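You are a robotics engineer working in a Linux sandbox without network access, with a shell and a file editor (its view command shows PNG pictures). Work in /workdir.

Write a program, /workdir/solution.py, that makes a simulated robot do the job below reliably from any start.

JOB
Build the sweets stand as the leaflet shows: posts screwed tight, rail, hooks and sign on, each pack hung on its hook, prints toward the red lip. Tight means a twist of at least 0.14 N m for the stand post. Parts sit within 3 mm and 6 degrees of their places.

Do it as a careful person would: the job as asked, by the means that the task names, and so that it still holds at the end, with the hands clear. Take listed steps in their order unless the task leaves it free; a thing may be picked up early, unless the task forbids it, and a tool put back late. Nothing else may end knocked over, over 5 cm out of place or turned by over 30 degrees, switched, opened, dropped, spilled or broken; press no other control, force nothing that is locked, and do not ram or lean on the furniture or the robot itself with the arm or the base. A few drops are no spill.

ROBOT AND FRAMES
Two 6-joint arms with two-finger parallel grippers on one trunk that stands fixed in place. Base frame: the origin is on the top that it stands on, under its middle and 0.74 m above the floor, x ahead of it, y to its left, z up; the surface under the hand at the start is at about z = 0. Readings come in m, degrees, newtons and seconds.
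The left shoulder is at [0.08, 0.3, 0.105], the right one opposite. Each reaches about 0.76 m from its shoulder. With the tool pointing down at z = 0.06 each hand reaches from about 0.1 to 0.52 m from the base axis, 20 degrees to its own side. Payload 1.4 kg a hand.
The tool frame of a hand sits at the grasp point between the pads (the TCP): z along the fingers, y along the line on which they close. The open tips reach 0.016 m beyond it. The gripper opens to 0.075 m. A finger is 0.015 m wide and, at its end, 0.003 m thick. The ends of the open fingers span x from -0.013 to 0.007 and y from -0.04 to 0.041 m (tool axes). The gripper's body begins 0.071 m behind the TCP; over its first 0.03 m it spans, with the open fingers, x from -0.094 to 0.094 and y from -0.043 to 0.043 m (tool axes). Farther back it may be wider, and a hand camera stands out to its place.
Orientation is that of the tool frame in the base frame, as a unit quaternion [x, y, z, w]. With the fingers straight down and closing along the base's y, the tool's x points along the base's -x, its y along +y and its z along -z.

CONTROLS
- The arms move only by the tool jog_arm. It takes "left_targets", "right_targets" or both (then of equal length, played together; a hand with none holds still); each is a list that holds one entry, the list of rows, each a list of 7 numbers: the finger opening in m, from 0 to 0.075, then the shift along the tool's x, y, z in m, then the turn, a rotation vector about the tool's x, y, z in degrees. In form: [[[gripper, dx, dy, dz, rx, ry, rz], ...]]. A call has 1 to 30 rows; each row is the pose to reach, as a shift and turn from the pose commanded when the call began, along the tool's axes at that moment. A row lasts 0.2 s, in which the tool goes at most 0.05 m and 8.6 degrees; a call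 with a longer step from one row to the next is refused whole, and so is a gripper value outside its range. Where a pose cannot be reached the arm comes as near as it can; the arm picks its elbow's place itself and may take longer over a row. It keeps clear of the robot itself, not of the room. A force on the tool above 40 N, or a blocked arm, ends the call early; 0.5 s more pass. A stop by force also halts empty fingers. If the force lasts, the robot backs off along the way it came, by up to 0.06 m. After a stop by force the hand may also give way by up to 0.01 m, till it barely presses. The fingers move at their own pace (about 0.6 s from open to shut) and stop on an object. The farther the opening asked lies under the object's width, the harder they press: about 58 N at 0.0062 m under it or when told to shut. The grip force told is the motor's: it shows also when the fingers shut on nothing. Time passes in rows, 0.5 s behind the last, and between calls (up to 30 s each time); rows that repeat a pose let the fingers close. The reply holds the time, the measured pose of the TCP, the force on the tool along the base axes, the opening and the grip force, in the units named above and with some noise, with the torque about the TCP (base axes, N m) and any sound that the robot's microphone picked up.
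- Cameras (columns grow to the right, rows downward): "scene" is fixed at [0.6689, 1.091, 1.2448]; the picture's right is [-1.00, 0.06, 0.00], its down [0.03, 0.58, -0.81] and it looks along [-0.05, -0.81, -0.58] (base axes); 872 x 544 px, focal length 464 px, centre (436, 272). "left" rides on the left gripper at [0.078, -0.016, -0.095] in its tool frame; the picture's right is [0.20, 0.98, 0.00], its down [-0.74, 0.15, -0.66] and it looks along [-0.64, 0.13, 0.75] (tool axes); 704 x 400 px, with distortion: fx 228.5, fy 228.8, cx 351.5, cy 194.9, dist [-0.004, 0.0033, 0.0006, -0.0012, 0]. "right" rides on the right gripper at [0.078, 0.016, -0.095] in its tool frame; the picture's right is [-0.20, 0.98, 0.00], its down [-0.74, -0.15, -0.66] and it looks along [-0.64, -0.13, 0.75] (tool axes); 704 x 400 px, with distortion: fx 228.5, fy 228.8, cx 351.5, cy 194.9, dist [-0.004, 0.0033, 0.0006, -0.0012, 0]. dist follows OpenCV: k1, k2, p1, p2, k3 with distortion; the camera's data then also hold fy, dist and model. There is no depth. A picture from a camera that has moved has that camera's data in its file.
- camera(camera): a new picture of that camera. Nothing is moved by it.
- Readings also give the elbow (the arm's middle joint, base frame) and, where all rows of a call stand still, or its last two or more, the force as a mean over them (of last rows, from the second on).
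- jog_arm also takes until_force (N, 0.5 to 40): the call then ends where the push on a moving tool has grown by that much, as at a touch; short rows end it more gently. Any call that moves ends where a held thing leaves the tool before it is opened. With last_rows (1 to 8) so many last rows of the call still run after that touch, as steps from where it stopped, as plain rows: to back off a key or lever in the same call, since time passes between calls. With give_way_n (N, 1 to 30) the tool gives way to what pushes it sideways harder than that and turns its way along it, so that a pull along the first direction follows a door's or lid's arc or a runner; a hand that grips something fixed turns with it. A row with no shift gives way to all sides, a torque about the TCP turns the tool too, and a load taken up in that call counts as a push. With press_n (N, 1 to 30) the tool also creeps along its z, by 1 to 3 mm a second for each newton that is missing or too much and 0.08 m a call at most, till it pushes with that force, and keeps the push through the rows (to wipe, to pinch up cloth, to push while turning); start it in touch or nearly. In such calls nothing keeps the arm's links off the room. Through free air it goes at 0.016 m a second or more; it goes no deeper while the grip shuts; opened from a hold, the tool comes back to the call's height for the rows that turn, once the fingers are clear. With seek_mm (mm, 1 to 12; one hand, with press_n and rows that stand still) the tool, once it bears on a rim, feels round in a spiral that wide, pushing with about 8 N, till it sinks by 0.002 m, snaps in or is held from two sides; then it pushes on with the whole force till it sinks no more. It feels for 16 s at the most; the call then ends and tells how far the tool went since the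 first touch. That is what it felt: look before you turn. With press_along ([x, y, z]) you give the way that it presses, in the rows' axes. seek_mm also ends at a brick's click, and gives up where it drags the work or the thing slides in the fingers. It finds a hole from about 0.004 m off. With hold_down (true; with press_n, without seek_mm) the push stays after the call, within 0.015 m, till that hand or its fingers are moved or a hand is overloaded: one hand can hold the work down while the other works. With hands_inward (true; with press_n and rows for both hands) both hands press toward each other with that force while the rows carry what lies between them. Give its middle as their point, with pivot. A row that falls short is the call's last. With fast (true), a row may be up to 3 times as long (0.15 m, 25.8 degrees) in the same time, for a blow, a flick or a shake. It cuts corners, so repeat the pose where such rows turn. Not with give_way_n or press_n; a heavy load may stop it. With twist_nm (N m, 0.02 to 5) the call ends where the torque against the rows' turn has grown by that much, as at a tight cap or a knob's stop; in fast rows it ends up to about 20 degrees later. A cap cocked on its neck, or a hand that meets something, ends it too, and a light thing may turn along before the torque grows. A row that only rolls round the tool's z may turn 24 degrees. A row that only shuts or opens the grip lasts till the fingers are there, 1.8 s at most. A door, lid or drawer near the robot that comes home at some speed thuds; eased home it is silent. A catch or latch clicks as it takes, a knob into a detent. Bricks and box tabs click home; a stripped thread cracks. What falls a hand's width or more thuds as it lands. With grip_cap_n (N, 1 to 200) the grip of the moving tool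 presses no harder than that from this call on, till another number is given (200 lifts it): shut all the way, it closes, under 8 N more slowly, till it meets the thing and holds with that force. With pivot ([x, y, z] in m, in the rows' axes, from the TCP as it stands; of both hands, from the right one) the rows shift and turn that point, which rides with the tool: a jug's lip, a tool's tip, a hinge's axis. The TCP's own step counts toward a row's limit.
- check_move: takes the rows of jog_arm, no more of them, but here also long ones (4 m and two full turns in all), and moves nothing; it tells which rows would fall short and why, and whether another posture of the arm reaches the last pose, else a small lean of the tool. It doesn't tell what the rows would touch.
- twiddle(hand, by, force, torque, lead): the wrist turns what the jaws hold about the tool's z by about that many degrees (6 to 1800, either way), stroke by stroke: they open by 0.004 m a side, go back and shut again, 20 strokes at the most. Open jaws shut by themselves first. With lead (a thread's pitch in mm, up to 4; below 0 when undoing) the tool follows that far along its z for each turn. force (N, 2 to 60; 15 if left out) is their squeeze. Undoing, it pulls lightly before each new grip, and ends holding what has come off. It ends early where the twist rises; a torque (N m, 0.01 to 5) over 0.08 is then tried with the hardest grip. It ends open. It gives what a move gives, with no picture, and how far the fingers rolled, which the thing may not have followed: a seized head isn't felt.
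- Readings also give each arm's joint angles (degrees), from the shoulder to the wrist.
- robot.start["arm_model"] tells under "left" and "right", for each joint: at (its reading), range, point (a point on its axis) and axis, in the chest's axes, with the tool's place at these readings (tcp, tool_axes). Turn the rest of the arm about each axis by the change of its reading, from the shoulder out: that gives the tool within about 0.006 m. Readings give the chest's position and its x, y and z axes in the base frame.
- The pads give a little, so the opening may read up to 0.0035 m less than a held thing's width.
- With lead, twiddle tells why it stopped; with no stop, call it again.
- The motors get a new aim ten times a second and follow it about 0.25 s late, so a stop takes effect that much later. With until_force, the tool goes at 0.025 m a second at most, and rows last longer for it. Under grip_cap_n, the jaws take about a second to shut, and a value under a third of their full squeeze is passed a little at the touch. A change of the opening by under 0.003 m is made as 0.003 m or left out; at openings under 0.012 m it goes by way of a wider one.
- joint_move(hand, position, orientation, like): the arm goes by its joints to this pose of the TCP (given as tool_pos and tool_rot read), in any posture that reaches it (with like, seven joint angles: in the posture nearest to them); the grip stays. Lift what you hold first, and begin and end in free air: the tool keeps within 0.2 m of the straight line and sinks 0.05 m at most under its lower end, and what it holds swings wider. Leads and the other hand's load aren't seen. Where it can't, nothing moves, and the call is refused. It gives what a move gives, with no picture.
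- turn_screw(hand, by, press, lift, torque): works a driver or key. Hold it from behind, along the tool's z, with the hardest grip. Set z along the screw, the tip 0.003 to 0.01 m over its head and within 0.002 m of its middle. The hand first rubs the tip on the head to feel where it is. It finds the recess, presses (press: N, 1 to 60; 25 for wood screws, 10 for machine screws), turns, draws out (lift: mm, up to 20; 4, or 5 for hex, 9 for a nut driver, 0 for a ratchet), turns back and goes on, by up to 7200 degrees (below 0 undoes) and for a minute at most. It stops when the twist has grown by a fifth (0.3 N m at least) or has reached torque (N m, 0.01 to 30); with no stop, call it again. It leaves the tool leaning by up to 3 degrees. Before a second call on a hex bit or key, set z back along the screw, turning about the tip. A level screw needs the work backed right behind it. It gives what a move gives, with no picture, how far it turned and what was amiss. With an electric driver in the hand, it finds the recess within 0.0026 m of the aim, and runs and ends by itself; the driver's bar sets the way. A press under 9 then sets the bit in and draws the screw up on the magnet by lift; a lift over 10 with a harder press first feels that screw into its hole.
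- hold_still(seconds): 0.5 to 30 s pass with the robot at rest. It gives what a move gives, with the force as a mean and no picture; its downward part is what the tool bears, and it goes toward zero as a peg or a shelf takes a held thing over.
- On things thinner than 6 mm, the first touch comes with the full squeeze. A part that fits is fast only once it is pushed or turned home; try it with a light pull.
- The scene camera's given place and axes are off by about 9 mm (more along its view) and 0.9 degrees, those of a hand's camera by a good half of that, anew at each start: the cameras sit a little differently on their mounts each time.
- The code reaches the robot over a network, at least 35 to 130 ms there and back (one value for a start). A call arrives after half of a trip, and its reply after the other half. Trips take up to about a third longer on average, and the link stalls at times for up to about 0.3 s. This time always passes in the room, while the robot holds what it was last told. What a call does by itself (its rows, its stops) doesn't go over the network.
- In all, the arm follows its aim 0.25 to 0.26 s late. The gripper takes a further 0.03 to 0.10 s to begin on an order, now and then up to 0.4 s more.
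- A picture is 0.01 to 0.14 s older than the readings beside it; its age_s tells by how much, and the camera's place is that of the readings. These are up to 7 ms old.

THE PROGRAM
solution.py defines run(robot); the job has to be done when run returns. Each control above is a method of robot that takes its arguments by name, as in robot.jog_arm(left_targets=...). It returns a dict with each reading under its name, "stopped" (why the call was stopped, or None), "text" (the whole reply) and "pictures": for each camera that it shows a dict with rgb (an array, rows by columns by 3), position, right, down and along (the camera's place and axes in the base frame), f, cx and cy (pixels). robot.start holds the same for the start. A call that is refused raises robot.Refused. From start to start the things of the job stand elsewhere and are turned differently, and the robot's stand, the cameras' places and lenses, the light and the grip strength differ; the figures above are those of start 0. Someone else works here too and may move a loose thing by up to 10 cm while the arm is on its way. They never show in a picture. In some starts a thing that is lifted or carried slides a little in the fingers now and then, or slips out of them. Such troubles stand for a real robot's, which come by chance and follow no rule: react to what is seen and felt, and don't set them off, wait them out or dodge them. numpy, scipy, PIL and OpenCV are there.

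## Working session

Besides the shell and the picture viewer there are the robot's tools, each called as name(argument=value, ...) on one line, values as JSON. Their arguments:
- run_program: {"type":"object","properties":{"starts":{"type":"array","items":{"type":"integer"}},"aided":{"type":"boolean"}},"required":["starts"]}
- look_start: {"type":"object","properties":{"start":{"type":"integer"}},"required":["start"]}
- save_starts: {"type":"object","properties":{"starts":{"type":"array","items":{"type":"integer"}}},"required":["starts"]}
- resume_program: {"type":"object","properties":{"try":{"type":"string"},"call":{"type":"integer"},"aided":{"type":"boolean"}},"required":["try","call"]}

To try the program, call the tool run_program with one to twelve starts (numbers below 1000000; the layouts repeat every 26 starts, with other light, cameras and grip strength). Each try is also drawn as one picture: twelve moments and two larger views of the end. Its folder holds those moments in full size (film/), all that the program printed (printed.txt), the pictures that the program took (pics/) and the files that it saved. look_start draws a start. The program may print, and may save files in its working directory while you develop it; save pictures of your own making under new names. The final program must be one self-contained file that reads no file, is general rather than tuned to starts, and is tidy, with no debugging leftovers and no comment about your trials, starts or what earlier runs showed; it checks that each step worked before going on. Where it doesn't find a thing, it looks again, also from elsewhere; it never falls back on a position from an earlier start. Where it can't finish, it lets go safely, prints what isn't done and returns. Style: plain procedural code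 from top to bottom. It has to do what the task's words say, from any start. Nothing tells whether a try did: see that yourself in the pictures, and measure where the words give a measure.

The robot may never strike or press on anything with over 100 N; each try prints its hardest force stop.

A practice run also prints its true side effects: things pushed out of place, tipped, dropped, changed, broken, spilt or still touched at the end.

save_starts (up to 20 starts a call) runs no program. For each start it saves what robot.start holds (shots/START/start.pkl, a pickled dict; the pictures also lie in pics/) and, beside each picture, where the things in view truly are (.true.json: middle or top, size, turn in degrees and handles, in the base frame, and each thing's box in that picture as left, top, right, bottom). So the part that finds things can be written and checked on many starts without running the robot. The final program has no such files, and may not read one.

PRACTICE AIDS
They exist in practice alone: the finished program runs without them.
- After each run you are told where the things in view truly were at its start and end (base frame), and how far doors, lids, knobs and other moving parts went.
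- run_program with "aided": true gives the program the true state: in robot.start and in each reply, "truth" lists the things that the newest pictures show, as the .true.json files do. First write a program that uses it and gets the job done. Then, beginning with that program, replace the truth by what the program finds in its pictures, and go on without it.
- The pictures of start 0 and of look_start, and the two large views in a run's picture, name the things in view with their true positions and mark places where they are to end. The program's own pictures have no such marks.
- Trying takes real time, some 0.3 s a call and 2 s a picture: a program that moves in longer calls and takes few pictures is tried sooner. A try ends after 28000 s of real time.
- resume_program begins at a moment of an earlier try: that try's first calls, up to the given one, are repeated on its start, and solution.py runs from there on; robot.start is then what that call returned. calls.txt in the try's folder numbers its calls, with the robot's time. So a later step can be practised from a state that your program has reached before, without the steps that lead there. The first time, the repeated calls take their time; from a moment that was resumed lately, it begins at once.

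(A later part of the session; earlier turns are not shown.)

```bash
cd /workdir/dev; wc -l src/*.py; cat src/00_head.py src/10_geometry.py src/20_parts.py
```

```text
   17 src/00_head.py
   65 src/10_geometry.py
  156 src/20_parts.py
  116 src/30_belief.py
  144 src/40_arms.py
  446 src/50_vision.py
  161 src/60_moves.py
  250 src/70_handling.py
  281 src/80_job.py
   80 src/90_dev.py
 1716 total
"""Builds the sweets stand: posts, rail, hooks, sign, packs."""
from types import SimpleNamespace

import cv2
import numpy as np
from scipy.linalg import eigvalsh
from scipy.spatial import ConvexHull
from scipy.spatial.transform import Rotation
import pickle  # DEV

MM = 0.001
DEG = np.pi / 180
HANDS = ("left", "right")


class Trouble(Exception):
    """A step did not work out."""
# ---------------------------------------------------------------- rigid motions

def frame(R=np.eye(3), t=(0, 0, 0)):
    T = np.eye(4)
    T[:3, :3], T[:3, 3] = R, t
    return T


def rotation(vector):
    return cv2.Rodrigues(np.asarray(vector, float))[0]


def shift(x=0, y=0, z=0):
    return frame(t=(x, y, z))


def turn(x=0, y=0, z=0):
    """A turn by these angles in degrees, about x first and about z last."""
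    return frame(Rotation.from_euler("xyz", (x, y, z), degrees=True).as_matrix())


def nudge(v):
    """The motion of a shift v[:3] and a rotation vector v[3:]."""
    return frame(rotation(v[3:]), v[:3])


def as_nudge(T):
    return np.r_[T[:3, 3], Rotation.from_matrix(T[:3, :3]).as_rotvec()]


def inverse(T):
    return frame(T[:3, :3].T, -T[:3, :3].T @ T[:3, 3])


def apply(T, points):
    return points @ T[:3, :3].T + T[:3, 3]


def adjoint(T):
    """Turns a small motion in the frame T into the same motion in T's parent frame."""
    R, (x, y, z) = T[:3, :3], T[:3, 3]
    A = np.zeros((6, 6))
    A[:3, :3] = A[3:, 3:] = R
    A[:3, 3:] = np.array([[0, -z, y], [z, 0, -x], [-y, x, 0]]) @ R
    return A


def between(A, B, share):
    v = as_nudge(inverse(A) @ B)
    return A @ nudge(v * share)


def apart(A, B):
    """Distance (m) and angle (rad) between two poses."""
    v = as_nudge(inverse(A) @ B)
    return np.linalg.norm(v[:3]), np.linalg.norm(v[3:])


def unit(v):
    return v / (np.linalg.norm(v, axis=-1, keepdims=True) + 1e-12)


def spread(mm, degrees):
    """Standard deviations of a pose; each argument is one number or one for each axis."""
    return np.r_[np.broadcast_to(mm, 3) * MM, np.broadcast_to(degrees, 3) * DEG]
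# ---------------------------------------------------------------- shapes
# Parts are made of convex solids, given in mm. A part's x points to its front, its z up.

def solid(colour, corners):
    """A convex solid: its planes, points on its skin, and points on its edges with the normals that meet there."""
    corners = np.array(corners, float) * MM
    hull = ConvexHull(corners)
    edges = []
    for face, others in enumerate(hull.neighbors):
        for k, other in enumerate(others):
            one, two = hull.equations[[face, other], :3]
            if face < other and one @ two < 0.9999:
                edges += edge_points(*corners[np.delete(hull.simplices[face], k)], one, two)
    skin = np.concatenate([face_points(*corners[face]) for face in hull.simplices])
    skin = skin[np.unique(skin // (4 * MM), axis=0, return_index=True)[1]]
    return SimpleNamespace(colour=colour, corners=corners, edges=np.array(edges), facing=np.zeros(3),
                           planes=np.unique(hull.equations.round(7), axis=0), skin=np.r_[corners, skin])


def face_points(a, b, c):
    u, v = np.meshgrid(*(np.linspace(0, 1, int(np.linalg.norm(end - a) / (3 * MM)) + 2) for end in (b, c)))
    within = u + v <= 1
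    return a + np.outer(u[within], b - a) + np.outer(v[within], c - a)


def edge_points(a, b, one, two):
    count = int(np.linalg.norm(b - a) / (3 * MM)) + 1
    return [(a + (b - a) * (i + 0.5) / count, b - a, one, two) for i in range(count)]


def box(colour, xs, ys, zs):
    return solid(colour, [(x, y, z) for x in xs for y in ys for z in zs])


def circle(centre, radius, normal=(0, 0, 1), sides=20):
    normal = unit(np.array(normal, float))
    u = np.cross((0, 1, 0), normal)
    angles = (np.arange(sides) + 0.5) * 2 * np.pi / sides
    radius = radius * 2 / (1 + np.cos(np.pi / sides)) if sides > 4 else radius * np.sqrt(2)
    return centre + radius * (np.outer(np.cos(angles), u) + np.outer(np.sin(angles), np.cross(normal, u)))


def cylinder(colour, a, b, radius, end_radius=None):
    axis = np.subtract(b, a)
    return solid(colour, np.r_[circle(a, radius, axis), circle(b, end_radius or radius, axis)])


def rim(colour, corners, normal):
    """The border of a face of that colour, which lies to the right on the way from corner to corner."""
    corners, normal = np.array(corners, float) * MM, np.array(normal, float)
    edges = [point for a, b in zip(corners, np.roll(corners, -1, 0))
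             for point in edge_points(a, b, normal, unit(np.cross(normal, b - a)))]
    return SimpleNamespace(colour=colour, edges=np.array(edges))


def hole(colour, centre, radius, normal=(0, 0, 1), sides=20):
    return rim(colour, circle(centre, radius, normal, sides), normal)


def top_face(xs, ys, z):
    return rim("white", [(xs[0], ys[0], z), (xs[0], ys[1], z), (xs[1], ys[1], z), (xs[1], ys[0], z)], (0, 0, 1))


def shape(solids, rims=()):
    """White solids show no clear edges where they lie in the shade, so only their rims count."""
    drawn = [one for one in solids if one.colour != "white"]
    pieces = drawn + list(rims)
    counts = [len(piece.edges) for piece in pieces]
    return SimpleNamespace(solids=solids, colour=solids[0].colour,
                           edges=np.concatenate([piece.edges for piece in pieces]),
                           corners=np.concatenate([one.corners for one in solids]),
                           edge_colour=np.repeat([piece.colour for piece in pieces], counts),
                           is_rim=np.repeat(np.arange(len(pieces)) >= len(drawn), counts))


def pack_shape(colour):
    label = box("white", (-10.1, -9), (-21, 21), (3.7, 62))
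    label.facing = np.array([-1, 0, 0])
    return shape([box(colour, (-10, 10), (-25, 25), (0, 66)), box(colour, (-1, 1), (-25, 25), (66, 95)), label],
                 [rim("white", [(-10.1, -21, 3.7), (-10.1, 21, 3.7), (-10.1, 21, 62), (-10.1, -21, 62)], (-1, 0, 0))]
                 + [hole(colour, (side, 0, 83), 4.5, (side, 0, 0)) for side in (-1, 1)])


BOARD_TOP = 8 * MM
STUD_X, STUD_Y, PLATE, STUD_TOP = -27, 165, 10, 22
POST_BODY, POST_TOP, RAIL_HEIGHT, PEG = 96, 128, 16, 15
HOOK_Y = (117, 39, -39, -117)
PACKS = ("purple", "yellow", "green", "red")
LABEL = np.array([(10, y, z) for y in np.linspace(-17, 17, 6) for z in np.linspace(9, 57, 7)]) * MM
ROD = np.array([(9, 0, 7.5), (61.3, 0, 16.1)])
SHAPES = {
    "foot": shape([box("white", (-49.7, 44.6), (-184.6, 184.6), (0, 9.2)),
                   box("red", (44.6, 48.8), (-184.6, 184.6), (0, 21.6))]
                  + [cylinder("metal", (STUD_X, y, 9.2), (STUD_X, y, 20.7), 3.9) for y in (-STUD_Y, STUD_Y)],
                  [top_face((-49.7, 44.6), (-184.6, 184.6), 9.2)]),
    "rail": shape([box("white", (-15, 15), (-180, 180), (0, 15.6))],
                  [top_face((-15, 15), (-180, 180), 15.6)]
                  + [hole("white", (0, y, 15.6), 5.7) for y in (-STUD_Y, STUD_Y)]
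                  + [hole("white", (0, y, 15.6), 4.5, sides=4) for y in HOOK_Y]),
    "sign": shape([box("red", (-13.3, -10.1), (-178, 178), (0, 58))]
                  + [cylinder("red", (0, y, 0), (0, y, 22), 12.3) for y in (-STUD_Y, STUD_Y)],
                  [hole("red", (0, y, 22), 5.4) for y in (-STUD_Y, STUD_Y)]),
    "post": shape([cylinder("black", (0, 0, 0), (0, 0, POST_BODY), 13),
                   cylinder("metal", (0, 0, POST_BODY), (0, 0, 124), 5),
                   cylinder("metal", (0, 0, 124), (0, 0, POST_TOP), 5, 3)]),
    "hook": shape([box("blue", (-8.65, 8.65), (-8.55, 8.55), (0, 17.3)), cylinder("metal", *ROD, 1.5),
                   box("blue", (-3.8, 3.8), (-3.8, 3.8), (-PEG, 0))]),
    **{colour + " pack": pack_shape(colour) for colour in PACKS}}
KIND = {"foot": "foot", "rail": "rail", "sign": "sign",
        **{colour + " pack": colour + " pack" for colour in PACKS},
        **{f"post {i + 1}": "post" for i in range(2)}, **{f"hook {i + 1}": "hook" for i in range(4)}}

# How a part may rest on the board, and by how much that may vary: as it is laid out, and after a fall.
LAID_OUT = {kind: (shift(z=BOARD_TOP), spread((30, 30, 0.1), (0.05, 0.05, 10))) for kind in SHAPES}
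LAID_OUT["hook"] = shift(z=BOARD_TOP + 18 * MM), spread((30, 30, 0.4), (1, 1, 10))
ASKEW = spread((30, 30, 5), (5, 5, 10))
TOPPLED = {"foot": [], "rail": [turn(y=90)], "sign": [turn(y=-90), turn(y=122)], "post": [turn(y=90)],
           "hook": [turn(x=90), turn(x=-90), turn(y=-90), turn(x=180)],
           **{colour + " pack": [turn(y=90), turn(y=-90), turn(x=90), turn(x=-90)] for colour in PACKS}}


def grounded(kind, way):
    """The pose of a part that is turned that way, with its lowest point at zero and its middle over the origin."""
    x, y, _ = apply(way, SHAPES[kind].solids[0].corners.mean(0))
    return shift(-x, -y, -apply(way, SHAPES[kind].corners)[:, 2].min()) @ way


RESTS = {kind: [grounded(kind, way) for way in [np.eye(4)] + TOPPLED[kind]] for kind in SHAPES}
HOOK_SEAT = box("wood", (-25, 70), (-30, 30), (-18, 0))

# The hand in its tool frame. A finger's y counts outward from its pad.
TIP, PINCH = shift(1.25 * MM, 0, 16 * MM), shift(z=8 * MM)
FINGER = [solid("black", [(8.5, 0, 17), (-6, 0, 17), (7, 3.5, 15), (-6, 3, 16), (8.5, 0, -12), (7.5, 7.6, -12),
                          (-22, 0, -3), (-28, 0, -12), (-26, 7.6, -12)]),
          solid("black", [(8.5, 0, -12), (7.5, 7.6, -12), (-28, 0, -12), (-26, 7.6, -12), (-44, 0, -35),
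                          (8.5, 23, -48), (-44, 23, -48), (8.5, 0, -64), (8.5, 26, -64), (-50, 0, -64), (-50, 26, -64)]),
          solid("black", [(-44, 0, -35), (-44, 23, -45), (-96, 0, -52), (-96, 26, -52)]
                + [(x, y, -64) for x in (-96, -44) for y in (0, 26)])]
FINGER_EDGES = np.array([[(6.2, 3, 13.4), (6.7, 7.1, -11.5)], [(6.7, 7.1, -11.5), (7.2, 21.9, -48)],
                         [(7.9, 0, 16.1), (-5.2, 0, 16.4)], [(-5.2, 0, 16.4), (-21.4, 0, -3)],
                         [(-21.4, 0, -3), (-43.3, 0, -35)]]) * MM
PALM = [box("black", (-96, 5), (-52, 52), (-85, -60)), box("black", (-80, -5), (-35, 35), (-190, -85))]
CAMERA_BODY = box("black", (-5, 94), (-43, 43), (-135, -78))


def inside(one, points):
    """How far the points lie inside a solid; below zero outside."""
    return -(points @ one.planes[:, :3].T + one.planes[:, 3]).max(1)


def crossed(one, eye, points):
    """Whether the lines of sight from the eye to the points pass through a solid."""
    start = one.planes[:, :3] @ eye + one.planes[:, 3] + 0.25 * MM
    slope = (points - eye) @ one.planes[:, :3].T
    share = -start / np.where(slope == 0, 1e-12, slope)
    return np.where(slope < 0, share, 0).max(1) < np.where(slope >= 0, share, 1).min(1).clip(max=1)
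```

```bash
cd /workdir/dev; cat src/30_belief.py src/40_arms.py
```

```text
# ---------------------------------------------------------------- belief
# One Kalman filter holds the pose of every part and all that is off in the arms and cameras.
# Each unknown has six numbers. A pose is kept relative to its parent: the room, a hand or a part.

ARM_UNKNOWNS = [hand + what for hand in HANDS for what in (" base", " zero", " slack", "", " camera")]
SLOT = {name: slice(6 * i, 6 * i + 6) for i, name in enumerate(ARM_UNKNOWNS + list(KIND))}
SLACK = np.full(6, 0.07 * DEG)
DRIFT = spread(0.5, 0.1)
cov = np.zeros((6 * len(SLOT),) * 2)
value, parent, arms = {}, {}, {}


def assume(name, guess, sigma, on=None):
    """Starts an unknown afresh."""
    value[name], parent[name] = guess, on
    cov[SLOT[name], :] = cov[:, SLOT[name]] = 0
    loosen(name, sigma)


def turned_spread(sigma, axes):
    """The covariance of a spread that is given along other axes."""
    A = adjoint(axes)
    return A @ np.diag(np.square(sigma)) @ A.T


def loosen(name, sigma, axes=np.eye(4)):
    cov[SLOT[name], SLOT[name]] += turned_spread(sigma, axes)


def fade(name, keep, sigma):
    """Lets an error that changes as the arm moves fall back to its usual spread."""
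    keep = np.broadcast_to(keep, 6)
    old = value[name]
    value[name] = old * keep if old.ndim == 1 else nudge(as_nudge(old) * keep)
    cov[SLOT[name], :] *= keep[:, None]
    cov[:, SLOT[name]] *= keep
    loosen(name, sigma * np.sqrt(1 - keep ** 2))


def correct(step):
    for name, old in value.items():
        value[name] = old + step[SLOT[name]] if old.ndim == 1 else old @ nudge(step[SLOT[name]])


def chain(hand, q):
    """The tool's pose at these joint angles, and what each joint does to it in the tool's axes."""
    arm = arms[hand]
    T, screws = arm.chest, np.zeros((6, 6))
    for j, (axis, point) in enumerate(zip(arm.axes, arm.points)):
        screws[:, j] = adjoint(T) @ arm.screws[j]
        R = rotation(axis * (q[j] - arm.at[j]))
        T = T @ frame(R, point - R @ point)
    T = T @ arm.tool
    return T, adjoint(inverse(T)) @ screws


def true_chain(hand, q):
    """Like chain, but where the hand truly is when its joints read q."""
    T, screws = chain(hand, q + value[hand + " zero"] + value[hand + " slack"])
    return value[hand + " base"] @ T @ value[hand], screws


def linearise(name):
    """The pose in the room, and how it changes (in its own axes) with each unknown."""
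    J = np.zeros((6, len(cov)))
    if name is None:
        return np.eye(4), J
    if name in HANDS:
        T, screws = true_chain(name, arms[name].q)
        J[:, SLOT[name + " base"]] = adjoint(inverse(T) @ value[name + " base"])
        J[:, SLOT[name + " zero"]] = J[:, SLOT[name + " slack"]] = screws
    else:
        T, J = linearise(parent[name])
        T, J = T @ value[name], adjoint(inverse(value[name])) @ J
    J[:, SLOT[name]] += np.eye(6)
    return T, J


def pose(name):
    return linearise(name)[0]


def relative(name, to):
    """The pose of one frame seen from another, and its change with each unknown."""
    (A, JA), (B, JB) = linearise(to), linearise(name)
    T = inverse(A) @ B
    return T, JB - adjoint(inverse(T)) @ JA


def hand_over(name, to):
    """From now on the part rides with another parent."""
    value[name], J = relative(name, to)
    parent[name] = to
    cov[SLOT[name], :] = J @ cov
    cov[:, SLOT[name]] = cov @ J.T


def turn_round(name):
    """The part faces the other way than was thought."""
    half = turn(z=180)
    value[name] = value[name] @ half
    cov[SLOT[name], :] = adjoint(half) @ cov[SLOT[name], :]
    cov[:, SLOT[name]] = cov[:, SLOT[name]] @ adjoint(half).T


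def insist(name, to, target, noise):
    """Takes in the knowledge that one frame lies at target, seen from another."""
    total = np.zeros(len(cov))
    for _ in range(3):
        T, J = relative(name, to)
        gain = cov @ J.T @ np.linalg.inv(J @ cov @ J.T + noise)
        step = gain @ (as_nudge(inverse(T) @ target) + J @ total) - total
        correct(step)
        total += step
    cov[:] = cov - gain @ J @ cov
    cov[:] = (cov + cov.T) / 2
# ---------------------------------------------------------------- arms

JOINTS, ELBOW = [0, 1, 3, 4, 5, 6], 2
FRICTION = np.array([0.2, 0.62, 0.35, 0.2, 0.2, 0.25]) * DEG
OPEN = 0.075


def read_pose(reply, hand):
    return frame(Rotation.from_quat(reply[hand + "_tool_rot"]).as_matrix(), reply[hand + "_tool_pos"])


def set_up_arms(start):
    for hand in HANDS:
        model = start["arm_model"][hand]
        axes, points = unit(np.array(model["axis"])[JOINTS]), np.array(model["point"])[JOINTS]
        limits = np.array(model["range"])[JOINTS] * DEG
        arms[hand] = SimpleNamespace(
            chest=frame(np.array(start["chest axes"]).T, start["chest position"]),
            tool=frame(Rotation.from_matrix(np.array(model["tool_axes"]).T).as_matrix(), model["tcp"]),
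            axes=axes, points=points, screws=np.c_[np.cross(points, axes), axes],
            at=np.array(model["at"])[JOINTS] * DEG, low=limits[:, 0], high=limits[:, 1],
            q=np.array(model["at"])[JOINTS] * DEG, aim=read_pose(start, hand), aim_known=False,
            bias=np.zeros(6), grip=OPEN, holds=None, white=np.full(3, 195.0))
        picture = start["pictures"][hand]
        view = Rotation.from_matrix(np.c_[picture["right"], picture["down"], picture["along"]]).as_matrix()
        mount = inverse(read_pose(start, hand)) @ frame(view, picture["position"])
        assume(hand + " base", np.eye(4), spread(6, 0.7))
        assume(hand + " zero", np.zeros(6), np.full(6, 2.5 * DEG))
        assume(hand + " slack", np.zeros(6), SLACK)
        assume(hand, np.eye(4), DRIFT)
        assume(hand + " camera", mount, spread((3, 3, 6), 0.4), on=hand)
    take_readings(start)


def usable_range(hand):
    """The joints stop at true angles a little beyond their range, and a nearly straight elbow is hard to steer."""
    arm, zero = arms[hand], value[hand + " zero"]
    low, high = arm.low + np.maximum(-zero - 2 * DEG, 0), arm.high - np.maximum(zero - 2 * DEG, 0)
    low[ELBOW] = 27 * DEG
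    return low, high


def as_read(hand, T, q):
    """The joint readings near q that go with a pose as it is read."""
    return solve(hand, T, q, chain, margin=-np.inf)[0]


def solve(hand, goal, q, model=true_chain, margin=1.2 * DEG, care=0.15):
    """Joint readings near q that bring the tool to the goal, and by how much they miss it (a radian counts as care)."""
    weight, (low, high) = np.repeat([1, care], 3), usable_range(hand)
    low, high = low + margin, high - margin
    for _ in range(40):
        T, screws = model(hand, q)
        error, J = as_nudge(inverse(T) @ goal) * weight, screws * weight[:, None]
        pull = J.T @ error
        J[:, ((q <= low) & (pull < 0)) | ((q >= high) & (pull > 0))] = 0
        step = np.linalg.solve(J.T @ J + 1e-5 * np.eye(6), J.T @ error)
        q = np.clip(q + step * min(1, 0.4 / (np.abs(step).max() + 1e-12)), low, high)
        if np.abs(step).max() < 1e-4:
            break
    return q, np.linalg.norm(error)


def take_readings(reply):
    for hand, arm in arms.items():
        q = as_read(hand, read_pose(reply, hand), np.array(reply[hand + "_joint angles"])[JOINTS] * DEG)
        moved = np.maximum(np.abs(q - arm.q) - 0.1 * DEG, 0)
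        fade(hand + " slack", np.exp(-moved / DEG), SLACK)
        fade(hand, np.exp(-np.linalg.norm(moved) / (60 * DEG)), DRIFT)
        arm.q, arm.width = q, reply[hand + "_width"]
        arm.force = np.array(reply[hand + "_force"])
    return reply


def lose_aim(hand):
    """After a call that moves by itself, the command lies somewhere within the joints' friction."""
    arm = arms[hand]
    lead = as_read(hand, arm.aim, arm.q) - arm.q - arm.bias
    arm.aim = chain(hand, arm.q + arm.bias + 0.5 * np.clip(lead, -FRICTION, FRICTION))[0]
    arm.aim_known = False


def regain_aim(robot, hand):
    """In free air, a move by joints to where the hand is makes its command known again."""
    arm = arms[hand]
    if arm.aim_known:
        return
    here = chain(hand, arm.q)[0]
    like = np.insert(arm.q / DEG, 2, 0).tolist()
    try:
        take_readings(robot.joint_move(hand=hand, position=here[:3, 3].tolist(), like=like,
                                       orientation=Rotation.from_matrix(here[:3, :3]).as_quat().tolist()))
        arm.aim, arm.aim_known, arm.bias = here, True, np.zeros(6)
    except robot.Refused:
        pass


def send(robot, hand, aims, **options):
    """Commands the tool through these poses, one a row."""
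    arm = arms[hand]
    for first in range(0, len(aims), 30):
        batch = aims[first:first + 30]
        steps = [as_nudge(inverse(arm.aim) @ aim) for aim in batch]
        rows = [[float(arm.grip), *step[:3].tolist(), *(step[3:] / DEG).tolist()] for step in steps]
        reply = take_readings(robot.jog_arm(**{hand + "_targets": [rows]}, **options))
        arm.aim = batch[-1]
        if "commanded pose is now the measured one" in reply["text"]:
            arm.aim, arm.aim_known = chain(hand, arm.q)[0], False
        elif reply["stopped"] or "press_n" in options:
            lose_aim(hand)
        if reply["stopped"]:
            break
    return reply


def telling_part(hand, step):
    """A step of the joints without the part of it that hardly moves the tool."""
    J = chain(hand, arms[hand].q)[1] * np.repeat([1, 0.1], 3)[:, None]
    return np.linalg.solve(J.T @ J + 0.04 ** 2 * np.eye(6), J.T @ J @ step)


def drive(robot, hand, path, pace=0.03, free=True, first=(), **options):
    """Moves through joint readings. Each joint's command leads by what its friction holds back."""
    arm = arms[hand]
    aims, last, start, held, way = [arm.aim, *first], arm.q, arm.q, arm.q, np.zeros(6)
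    for goal in path:
        distance, angle = apart(chain(hand, last)[0], chain(hand, goal)[0])
        count = int(max(distance / pace, angle / (7 * DEG), np.abs(goal - last).max() / (7 * DEG))) + 1
        for q in np.linspace(last, goal, count + 1)[1:]:
            moving = np.abs(q - held) > 0.04 * DEG
            way, held = np.where(moving, np.sign(q - held), way), np.where(moving, q, held)
            command = np.clip(q + arm.bias + way * FRICTION, arm.low, arm.high)
            aim, before = chain(hand, command)[0], aims[-1]
            distance, angle = apart(before, aim)
            parts = int(max(distance / 0.048, angle / (8.4 * DEG))) + 1
            aims += [between(before, aim, (i + 1) / parts) for i in range(parts)]
        last = goal
    reply = send(robot, hand, aims[1:] + aims[-1:], **options)
    DEV.moves.append((DEV.calls, hand, start, last, command, way, arm.bias, arm.q, free, arm.holds, len(aims), reply["stopped"]))  # DEV
    if free and not reply["stopped"]:
        short = (command - arm.q - arm.bias - way * FRICTION) * np.abs(way)
        short = telling_part(hand, np.where((np.abs(arm.q - start) > 0.04 * DEG) | (short * way > 0), short, 0))
        arm.bias = np.clip(arm.bias + np.interp(np.abs(short), (0.4 * DEG, 1.5 * DEG), (0.3, 0.8)) * short, -3 * DEG, 3 * DEG)
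    return reply
```

```bash
cd /workdir/dev; cat src/50_vision.py
```

```text
# ---------------------------------------------------------------- pictures

EDGE_ERROR = spread(0.15, 0.03)
SIZE_ERROR = 0.4 * MM
GAMMA = 1.7
GLINT_TRUST = 0.2
SURPRISE = 40
BENCH = 0.08, 0.55, 0.49
facing = {}
bench = SimpleNamespace(outline=None, seats=[])


def ramp(x, zero, one):
    return np.clip((x - zero) / (one - zero), 0, 1)


def colour_maps(rgb):
    """For each colour, how well each pixel fits it, from 0 to 1. The picture is scaled so that white is 1."""
    hue, tint, light = cv2.split(cv2.cvtColor(rgb.astype(np.float32), cv2.COLOR_RGB2HSV))
    dark = ramp(light, 0.43, 0.3) * ramp(tint * light, 0.14, 0.1)

    def coloured(middle, width, least):
        near = ramp(np.abs((hue - middle + 180) % 360 - 180), width + 4, width - 4)
        return np.maximum(near * ramp(tint, least - 0.08, least + 0.08), 0.45 * dark)

    return {"white": ramp(tint, 0.27, 0.17) * ramp(light, 0.36, 0.5), "black": dark,
            "any": np.ones_like(hue), "metal": 0.2 + 0.8 * ramp(tint * light, 0.2, 0.11),
            "red": coloured(358, 17, 0.42), "yellow": coloured(46, 15, 0.54),
            "green": coloured(130, 48, 0.25), "blue": coloured(220, 20, 0.28), "purple": coloured(275, 30, 0.3)}


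def make_view(hand, picture, fallen=False):
    rgb = cv2.GaussianBlur(picture["rgb"].astype(np.float32) ** GAMMA, (0, 0), 0.6) ** (1 / GAMMA)
    return SimpleNamespace(hand=hand, camera=hand + " camera", rgb=rgb, size=rgb.shape[1::-1], fallen=fallen,
                           maps=colour_maps(rgb / arms[hand].white),
                           failed={}, searched=[],  # DEV
                           focal=np.array([picture["f"], picture.get("fy", picture["f"])]),
                           centre=np.array([picture["cx"], picture["cy"]]), dist=picture.get("dist", np.zeros(5)))


def project(view, points):
    """Pixels of points in the camera's frame."""
    x, y = (points[:, :2] / np.maximum(points[:, 2:], 0.005)).T
    k1, k2, p1, p2, k3 = view.dist
    r2 = np.minimum(x * x + y * y, 5)
    radial = 1 + r2 * (k1 + r2 * (k2 + r2 * k3))
    return np.c_[x * radial + 2 * p1 * x * y + p2 * (r2 + 2 * x * x),
                 y * radial + p1 * (r2 + 2 * y * y) + 2 * p2 * x * y] * view.focal + view.centre


def pixel_slopes(view, X, points, normals):
    """How far the points move along these picture directions as their frame X is nudged."""
    seen = apply(X, points)
    flat = normals * view.focal / seen[:, 2:]
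    along = np.c_[flat, -(flat * seen[:, :2]).sum(1) / seen[:, 2]] @ X[:3, :3]
    return np.c_[along, np.cross(points, along)]


def hand_solids(T, width, with_camera=True):
    """The solids of a hand at the pose T, each with its pose."""
    fingers = [(one, T @ frame(np.diag([1, side, 1]), (0, side * width / 2, 0))) for side in (-1, 1) for one in FINGER]
    return fingers + [(one, T) for one in PALM + [CAMERA_BODY] * with_camera]


def seat_of(name):
    """The piece of the wooden block in which a hook waits."""
    waiting = KIND[name] == "hook" and parent[name] is None and value[name][2, 2] > 0.97
    return [HOOK_SEAT] if waiting else []


def screens(view, but):
    """All solids that may hide a part, with their poses seen from the camera."""
    back = inverse(pose(view.camera))
    found = [pair for hand in HANDS for pair in hand_solids(back @ pose(hand), arms[hand].width, hand != view.hand)]
    for name in KIND:
        if name in value:
            X = back @ pose(name)
            found += [(one, X) for one in SHAPES[KIND[name]].solids * (name not in but) + seat_of(name)]
    return found


def unhidden(solids, points):
    """Which points (camera's frame) no solid hides."""
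    free = np.ones(len(points), bool)
    for one, X in solids:
        back = inverse(X)
        free[free] = ~crossed(one, back[:3, 3], apply(back, points[free]))
    return free


def outline(view, model, X, others, spacing=3):
    """The edge points of a part at X that show in the picture, with their outward directions there."""
    points, tangents, one, two = model.edges.transpose(1, 0, 2)
    eye = unit(inverse(X)[:3, 3] - points)
    a, b = (eye * one).sum(1), (eye * two).sum(1)
    border = np.where(model.is_rim, a > 0.2, (a > 0) != (b > 0))
    crease = ~model.is_rim & (np.minimum(a, b) > 0.15) & ((one * two).sum(1) < 0.5)
    seen = apply(X, points)
    pixels = project(view, seen)
    keep = np.flatnonzero((border | crease) & (seen[:, 2] > 0.03)
                          & (pixels > 4).all(1) & (pixels < np.subtract(view.size, 5)).all(1))
    keep = keep[np.unique(pixels[keep] // spacing @ (1, 1000), return_index=True)[1]]
    keep = keep[unhidden([(one, X) for one in model.solids] + others, seen[keep])]
    along = unit(project(view, apply(X, points[keep] + 0.1 * MM * unit(tangents[keep]))) - pixels[keep])
    normals = np.c_[-along[:, 1], along[:, 0]]
    outward = np.where(model.is_rim[:, None], two, one + two)[keep]
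    outward = project(view, apply(X, points[keep] + 0.1 * MM * outward)) - pixels[keep]
    normals *= np.sign((normals * outward).sum(1, keepdims=True) + 1e-9)
    within = 1.03 * (seen[keep] - np.c_[2.5 * normals / view.focal, np.zeros(len(keep))] * seen[keep, 2:])
    clear = np.ones(len(keep), bool)
    for printed in model.solids:
        if inverse(X)[:3, 3] @ printed.facing > printed.corners[0] @ printed.facing:
            clear &= unhidden([(printed, X)], within) | (model.edge_colour[keep] == printed.colour)
    keep = keep[clear]
    _, edge, counts = np.unique(np.c_[tangents, one, two][keep].round(3), axis=0, return_inverse=True, return_counts=True)
    return SimpleNamespace(points=points[keep], pixels=pixels[keep], normals=normals[clear],
                           weights=1 / (1 + counts[edge.ravel()] / 10),
                           border=border[keep], colours=model.edge_colour[keep])


def profiles(image, pixels, normals, steps):
    """The image along the normal of each point, averaged over three pixels along its edge."""
    total = 0
    for side in (-1, 0, 1):
        at = (pixels + side * normals[:, ::-1] * (1, -1))[:, None] + steps[:, None] * normals[:, None]
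        total = total + cv2.remap(image, at.astype(np.float32), None, cv2.INTER_CUBIC, borderMode=cv2.BORDER_REPLICATE)
    return total / 3


def edge_scores(view, line, reach):
    """Along each point's normal: the steps in pixels, and how good an edge in the part's colour lies there."""
    steps = np.arange(-2 * int(reach + 4), 2 * int(reach + 4) + 1) / 2
    rgb = profiles(view.rgb, line.pixels, line.normals, steps).clip(0)
    contrast, slope = (np.linalg.norm(np.roll(tones, -1, 1) - np.roll(tones, 1, 1), axis=2) for tones in (rgb, rgb ** GAMMA))
    fit = np.ones_like(slope)
    for colour in set(line.colours):
        chosen = line.colours == colour
        fit[chosen] = profiles(view.maps[colour], line.pixels[chosen], line.normals[chosen], steps).clip(0, 1)
    within = np.maximum(np.roll(fit, 3, 1), np.roll(fit, 6, 1))
    beyond = np.minimum(np.roll(fit, -3, 1), np.roll(fit, -6, 1))
    colours = np.where(line.border[:, None], within * (1 - 0.5 * beyond), 0.7 * np.maximum(within, beyond))
    before, after = np.roll(slope, 1, 1), np.roll(slope, -1, 1)
    peaks = (slope >= before) & (slope > after) & (contrast > 2.5) & (np.abs(steps) <= reach)
    finer = (0.25 * (before - after) / np.minimum(before - 2 * slope + after, -1e-6)).clip(-0.5, 0.5)
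    return steps + finer, peaks * colours * contrast / (contrast + 8)


def best_nudge(view, line, J, doubt, reach):
    """Tries many small motions of an outline at once, ever closer round the best, for the one with most edges."""
    scores = edge_scores(view, line, reach)[1] * line.weights[:, None]
    columns, rows = np.arange(scores.shape[1]), np.arange(len(scores))[:, None]
    prior, random = np.linalg.inv(doubt), np.random.default_rng(0)
    mean, cloud = np.zeros(6), np.linalg.inv(prior / 2 + J.T @ J / len(J) / (0.35 * reach) ** 2)
    for _ in range(9):
        blur = max(0.8, 0.4 * np.sqrt(((J @ cloud) * J).sum(1).mean()))
        blurred = scores.copy()
        for by in range(1, int(5 * blur)):
            wider = np.maximum(scores[:, (columns - by).clip(0)], scores[:, (columns + by).clip(max=columns[-1])])
            blurred = np.maximum(blurred, wider * np.exp(-0.5 * (by / 2 / blur) ** 2))
        tries = mean + random.standard_normal((800, 6)) @ np.linalg.cholesky(cloud).T
        at = np.rint(2 * J @ tries.T + columns[-1] / 2).astype(int).clip(0, columns[-1])
        total = blurred[rows, at].sum(0) - 0.1 * ((tries @ prior) * tries).sum(1)
        best = tries[np.argsort(-total)[:30]]
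        mean, cloud = best.mean(0), np.cov(best.T) + 0.1 * cloud
        if blur == 0.8:
            break
    return mean


def fit_edges(view, trace, expected, doubt, limit=24):
    """Fits a pose (camera's frame) to the picture's edges. trace(X) gives the outline at the pose X."""
    X, prior = expected, np.linalg.inv(doubt)
    for stage in range(4):
        line = trace(X)
        if line.border.sum() < 10:
            return None
        J = pixel_slopes(view, X, line.points, line.normals)
        if stage < 2:
            reach = min(limit, 2 + 4 * np.sqrt(((J @ doubt) * J).sum(1).max()))
            X, limit = X @ nudge(best_nudge(view, line, J, doubt, reach)), max(4, reach / 3)
            continue
        steps, scores = edge_scores(view, line, 2.5)
        best = np.arange(len(steps)), (scores * np.exp(-0.5 * (steps / 1.2) ** 2)).argmax(1)
        targets, quality = line.pixels + steps[best][:, None] * line.normals, scores[best]
        trust = np.where(line.colours == "metal", GLINT_TRUST, 1)
        for _ in range(3):
            miss = ((targets - project(view, apply(X, line.points))) * line.normals).sum(1)
            J = pixel_slopes(view, X, line.points, line.normals)
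            weight = line.weights * trust * quality / (1 + (miss / 0.6) ** 2) / 0.6 ** 2
            H, pull = J.T @ (J * weight[:, None]), J.T @ (weight * miss)
            last, X = X, X @ nudge(np.linalg.solve(H + prior, pull + prior @ as_nudge(inverse(X) @ expected)))
    noise = np.linalg.inv(H + np.diag(spread(200, 60) ** -2))
    measured, noise = last @ nudge(noise @ pull), noise + np.diag(EDGE_ERROR ** 2)
    farther = (line.points.mean(0) - inverse(X)[:3, 3]) * SIZE_ERROR / np.linalg.norm(line.points.std(0))
    noise[:3, :3] += np.outer(farther, farther)
    good = (quality > 0.1) & (np.abs(miss) < 1.3)
    return SimpleNamespace(pose=X, measured=measured, noise=noise, line=line, good=good, size=line.border.sum(),
                           support=support(J[line.border], good[line.border]), share=good[line.border].mean())


def support(J, good):
    """The share of an outline that the picture bears out, along the direction in which it is least."""
    ways = unit(J[:, :3])
    return eigvalsh(ways[good].T @ ways[good] + 4 * good.mean() * np.eye(3), ways.T @ ways + 4 * np.eye(3))[0]


def surprise(view, name, fit):
    """How far a fit lies from what was believed, in squared standard deviations."""
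    expected, J = relative(name, view.camera)
    off = as_nudge(inverse(expected) @ fit.measured)
    return off @ np.linalg.solve(J @ cov @ J.T + fit.noise, off)


def fit_part(view, name):
    expected, J = relative(name, view.camera)
    model, others = SHAPES[KIND[name]], screens(view, [name])
    return fit_edges(view, lambda X: outline(view, model, X, others), expected, J @ cov @ J.T)


def calibrate_mount(view):
    """The open fingers show how the camera sits on its hand."""
    shares = np.linspace(0.1, 0.9, 9)[:, None, None]
    ends = np.concatenate([(FINGER_EDGES + (0, arms[view.hand].width / 2, 0)) * (1, side, 1) for side in (-1, 1)])
    points = (ends[:, 0] + shares * (ends[:, 1] - ends[:, 0])).reshape(-1, 3)
    tangents = np.tile(ends[:, 1] - ends[:, 0], (len(shares), 1))

    def trace(X):
        pixels = project(view, apply(X, points))
        along = unit(project(view, apply(X, points + 0.01 * tangents)) - pixels)
        return SimpleNamespace(points=points, pixels=pixels, normals=along[:, ::-1] * (1, -1),
                               weights=np.full(len(points), 0.5), border=np.ones(len(points), bool),
                               colours=np.full(len(points), "any"))

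    expected, J = relative(view.hand, view.camera)
    fit = fit_edges(view, trace, expected, J @ cov @ J.T, limit=40)
    if fit.support > 0.7:
        insist(view.hand, view.camera, fit.measured, fit.noise)
    return fit


def paint(view, solids, canvas, corner=(0, 0), ink=1):
    for one, X in solids:
        seen = apply(X, one.corners)
        if seen[:, 2].min() > 0.005:
            hull = cv2.convexHull(((project(view, seen) - corner) * 16).astype(np.int32))
            cv2.fillConvexPoly(canvas, hull, ink, shift=4)
    return canvas


def overlap(view, model, X, blob, open_to_view):
    """How well the part's silhouette at X, in its colours, covers a blob of the picture: 0 to 1."""
    seen = apply(X, model.corners)
    pixels = project(view, seen)
    (x0, y0), (x1, y1) = (bound.clip(0, view.size).astype(int) for bound in (pixels.min(0), pixels.max(0) + 1))
    if x1 <= x0 or y1 <= y0 or seen[:, 2].min() < 0.01:
        return 0
    window, eye = np.s_[y0:y1, x0:x1], inverse(X)[:3, 3]
    agrees = np.full((y1 - y0, x1 - x0), np.nan, np.float32)
    for one in model.solids:
        if np.median(np.ptp(one.corners, axis=0)) > 12 * MM and (eye - one.corners[0]) @ one.facing >= 0:
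            drawn = paint(view, [(one, X)], np.zeros(agrees.shape, np.uint8), (x0, y0)) > 0
            np.copyto(agrees, view.maps[one.colour][window], where=drawn)
    drawn = (agrees >= 0) & open_to_view[window]
    return agrees[drawn].sum() / (drawn.sum() + blob.area - (blob.mask[window] & drawn).sum())


def climb(score, X, step):
    """Shifts and turns a pose on the level as long as its score grows."""
    best = score(X)
    for scale in (1, 0.5, 0.25, 0.125):
        for _ in range(8):
            around = shift(*X[:3, 3])
            moves = [around @ nudge(np.eye(6)[axis] * size * scale * side) @ inverse(around) @ X
                     for axis, size in ((0, step), (1, step), (5, 12 * DEG)) for side in (-1, 1)]
            scores = [score(move) for move in moves]
            if max(scores) <= best:
                break
            best, X = max(scores), moves[np.argmax(scores)]
    return best, X


def guesses(view, name):
    """Poses in the room at which the part would look like some blob of the picture, the best first."""
    model, camera = SHAPES[KIND[name]], pose(view.camera)
    back, blank = inverse(camera), np.zeros(view.size[::-1], np.uint8)
    covered = cv2.dilate(paint(view, screens(view, view.missed), blank), np.ones((5, 5))) > 0
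    mask = cv2.morphologyEx(((view.maps[model.colour] > 0.5) & ~covered).astype(np.uint8), cv2.MORPH_OPEN, np.ones((2, 2)))
    count, labels, stats, centres = cv2.connectedComponentsWithStats(mask)
    length = np.ptp(model.solids[0].corners, axis=0).max()
    middles = [one.corners.mean(0) for one in model.solids[:2] if one.colour == model.colour]
    middles += [np.mean(middles, axis=0)] * (len(middles) > 1)
    rests = [LAID_OUT[KIND[name]]] + [(shift(z=BOARD_TOP) @ rest, ASKEW) for rest in RESTS[KIND[name]]] * view.fallen
    found = []
    for label in np.flatnonzero(stats[1:, 4] > 40) + 1:
        ray = camera[:3, :3] @ np.r_[(centres[label] - view.centre) / view.focal, 1]
        blob = SimpleNamespace(mask=labels == label, area=stats[label, 4])

        def score(X, blob=blob):
            return overlap(view, model, back @ X, blob, ~covered)

        for rest, sigma in rests:
            seeds = []
            for middle in apply(rest, np.array(middles)):
                depth = (middle[2] - camera[2, 3]) / min(ray[2], -1e-6)
                x, y, _ = camera[:3, 3] + depth * ray
                extent = stats[label, 2:4].max() * depth / view.focal[0]
                if BENCH[0] < x < BENCH[1] and abs(y) < BENCH[2] and 0.3 < extent / length < 3.5:
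                    seeds.append([shift(x, y) @ turn(z=yaw) @ shift(*-middle[:2]) @ rest for yaw in range(0, 360, 15)])
            quarters = np.reshape(np.swapaxes(seeds, 0, 1), (4, -1, 4, 4)) if seeds else []
            seeds = [seed for seed in (max(quarter, key=score) for quarter in quarters) if score(seed) > 0.15]
            if seeds:
                best = max((climb(score, seed, min(length / 3, 0.016)) for seed in seeds), key=lambda peak: peak[0])
                found.append((*best, score, sigma))
    return sorted((guess for guess in found if guess[0] > 0.5), key=lambda guess: -guess[0])[:3 + 3 * view.fallen]


def set_down(name, X, sigma):
    """Starts a part afresh at X, with a spread that is given along the room's axes."""
    assume(name, X, np.zeros(6))
    loosen(name, sigma, frame(X[:3, :3].T))
    facing[name] = 0


def middle_of(name):
    return apply(pose(name), SHAPES[KIND[name]].solids[0].corners.mean(0))


def in_sight(view, name, points):
    """Which points of a part (camera's frame) lie in the picture with nothing else before them."""
    pixels = project(view, points)
    framed = (points[:, 2] > 0.03) & (pixels > 0).all(1) & (pixels < np.subtract(view.size, 1)).all(1)
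    return framed & unhidden(screens(view, [name]), points)


def wholly_seen(view, name, fit):
    body = apply(fit.pose, SHAPES[KIND[name]].solids[0].skin)
    return fit.size >= 40 and in_sight(view, name, body).mean() > 0.85


def search(view, name, rival=None):
    """Looks all over the picture for a loose part. Where it beats its rival fit, it is taken to be from now on."""
    saved, best, camera = (dict(value), dict(parent), cov.copy()), None, pose(view.camera)
    for _, X, likeness, sigma in guesses(view, name):
        around = shift(*apply(X, SHAPES[KIND[name]].solids[0].corners.mean(0)))
        for yaw in (0, 90, 180, 270) if KIND[name] == "hook" else (0, 180):
            set_down(name, around @ turn(z=yaw) @ inverse(around) @ X, sigma)
            fit = fit_part(view, name)
            if fit and fit.size >= 25:
                fit.merit = fit.support + fit.share + likeness(camera @ fit.pose) - 0.1 * (sigma is ASKEW)
                if best is None or fit.merit > best[0].merit:
                    best = fit, value[name], sigma, likeness
    value.clear()
    value.update(saved[0])
    parent.update(saved[1])
    cov[:] = saved[2]
    if best is None or best[0].support < 0.72 or best[0].merit < 2.3:
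        return None
    fit, X, sigma, likeness = best
    if view.fallen and not wholly_seen(view, name, fit):
        return None
    if rival and fit.merit < rival.support + rival.share + likeness(camera @ rival.pose) + 0.15:
        return None
    if name not in value or surprise(view, name, fit) > SURPRISE:
        set_down(name, X, sigma)
    return fit


def read_label(view, name, X):
    """Only the back of a pack is white. Each clear sight of a face counts for or against the way it is taken to face."""
    eye = unit(inverse(X)[:3, 3] - LABEL.mean(0) * (0, 1, 1))
    face = apply(X, LABEL * (np.sign(eye[0]), 1, 1))
    x, y = np.rint(project(view, face[in_sight(view, name, face)])).astype(int).T
    if abs(eye[0]) > 0.3 and len(x) >= 12:
        facing[name] += np.sign(eye[0]) * (1 - 2 * view.maps["white"][y, x].mean())
        dlog("label", name, "%.2f %.2f %.1f" % (eye[0], view.maps["white"][y, x].mean(), facing[name]))  # DEV
    if facing[name] < 0:
        facing[name] *= -1
        turn_round(name)


def take_in(view, name, fit):
    fit.surprise = surprise(view, name, fit)  # DEV
    insist(name, view.camera, fit.measured, fit.noise)
    view.fits[name] = fit
    if name.endswith("pack") and parent[name] is None:
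        read_label(view, name, fit.pose)
    if name == "foot":
        on_white = (fit.line.pixels - 4 * fit.line.normals)[fit.good & (fit.line.colours == "white")]
        if len(on_white) > 100:
            x, y = on_white.astype(int).T
            arms[view.hand].white = np.median(view.rgb[y, x], axis=0)


def let_slide(name, mm, degrees, down=0):
    """A held part may slide between the pads, mostly downward, and turn about the line on which they close."""
    loosen(name, spread((mm, mm / 10, mm), (degrees / 10, degrees, degrees / 10)), inverse(value[name]) @ PINCH)
    across = inverse(value[name])[:3, 1]
    fall = pose(name)[2, :3] - across * (across @ pose(name)[2, :3])
    cov[SLOT[name], SLOT[name]][:3, :3] += np.outer(fall, fall) * (down * MM) ** 2


def agrees(view, name, fit):
    least = 1.3 - fit.share if fit and name == arms[view.hand].holds else 0.55
    return fit is not None and fit.support > least and surprise(view, name, fit) < SURPRISE


def fit_held(view, name):
    """Fits a held part where it was and where it may have slid to, and keeps the account that suits the picture."""
    steady, before = fit_part(view, name), cov.copy()
    unmoved = agrees(view, name, steady) and surprise(view, name, steady) < 12
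    let_slide(name, 1.2, 7, down=5)
    slid = fit_part(view, name)
    if agrees(view, name, slid) and not (unmoved and steady.support + steady.share > slid.support + slid.share - 0.1):
        dlog("SLID", name, steady and (steady.support, steady.share), slid.support, slid.share, mmdeg(inverse(relative(name, view.camera)[0]) @ slid.pose))  # DEV
        return slid
    cov[:] = before
    return steady


def study(view, loose):
    """Takes in all that a picture shows. Loose parts that are not where they were are searched for."""
    view.fits, view.missed, gone, weak = {}, [], [], {}
    for name in KIND:
        fit = (fit_held if name == arms[view.hand].holds else fit_part)(view, name) if name in value else None
        if agrees(view, name, fit) and name in loose and fit.support < 0.85:
            view.missed.append(name)
            weak[name] = fit
        elif agrees(view, name, fit):
            take_in(view, name, fit)
        elif name not in value or fit:
            view.missed.append(name)
            view.failed[name] = fit  # DEV
            if fit: fit.surprise = surprise(view, name, fit)  # DEV
            if fit and fit.size >= 25 and fit.share < 0.4:
                gone.append(name)
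    for name in [name for name in view.missed if name in loose]:
        fit = search(view, name, weak.get(name)) or weak.get(name)
        if fit and (name in value):
            take_in(view, name, fit)
            view.missed.remove(name)
            if fit is not weak.get(name): view.searched.append(name)  # DEV
            for twin in loose:
                if twin != name and twin in value and np.linalg.norm(middle_of(twin) - middle_of(name)) < 12 * MM:
                    del value[twin]
        elif name in gone and name in value and name != "foot":
            del value[name]
```

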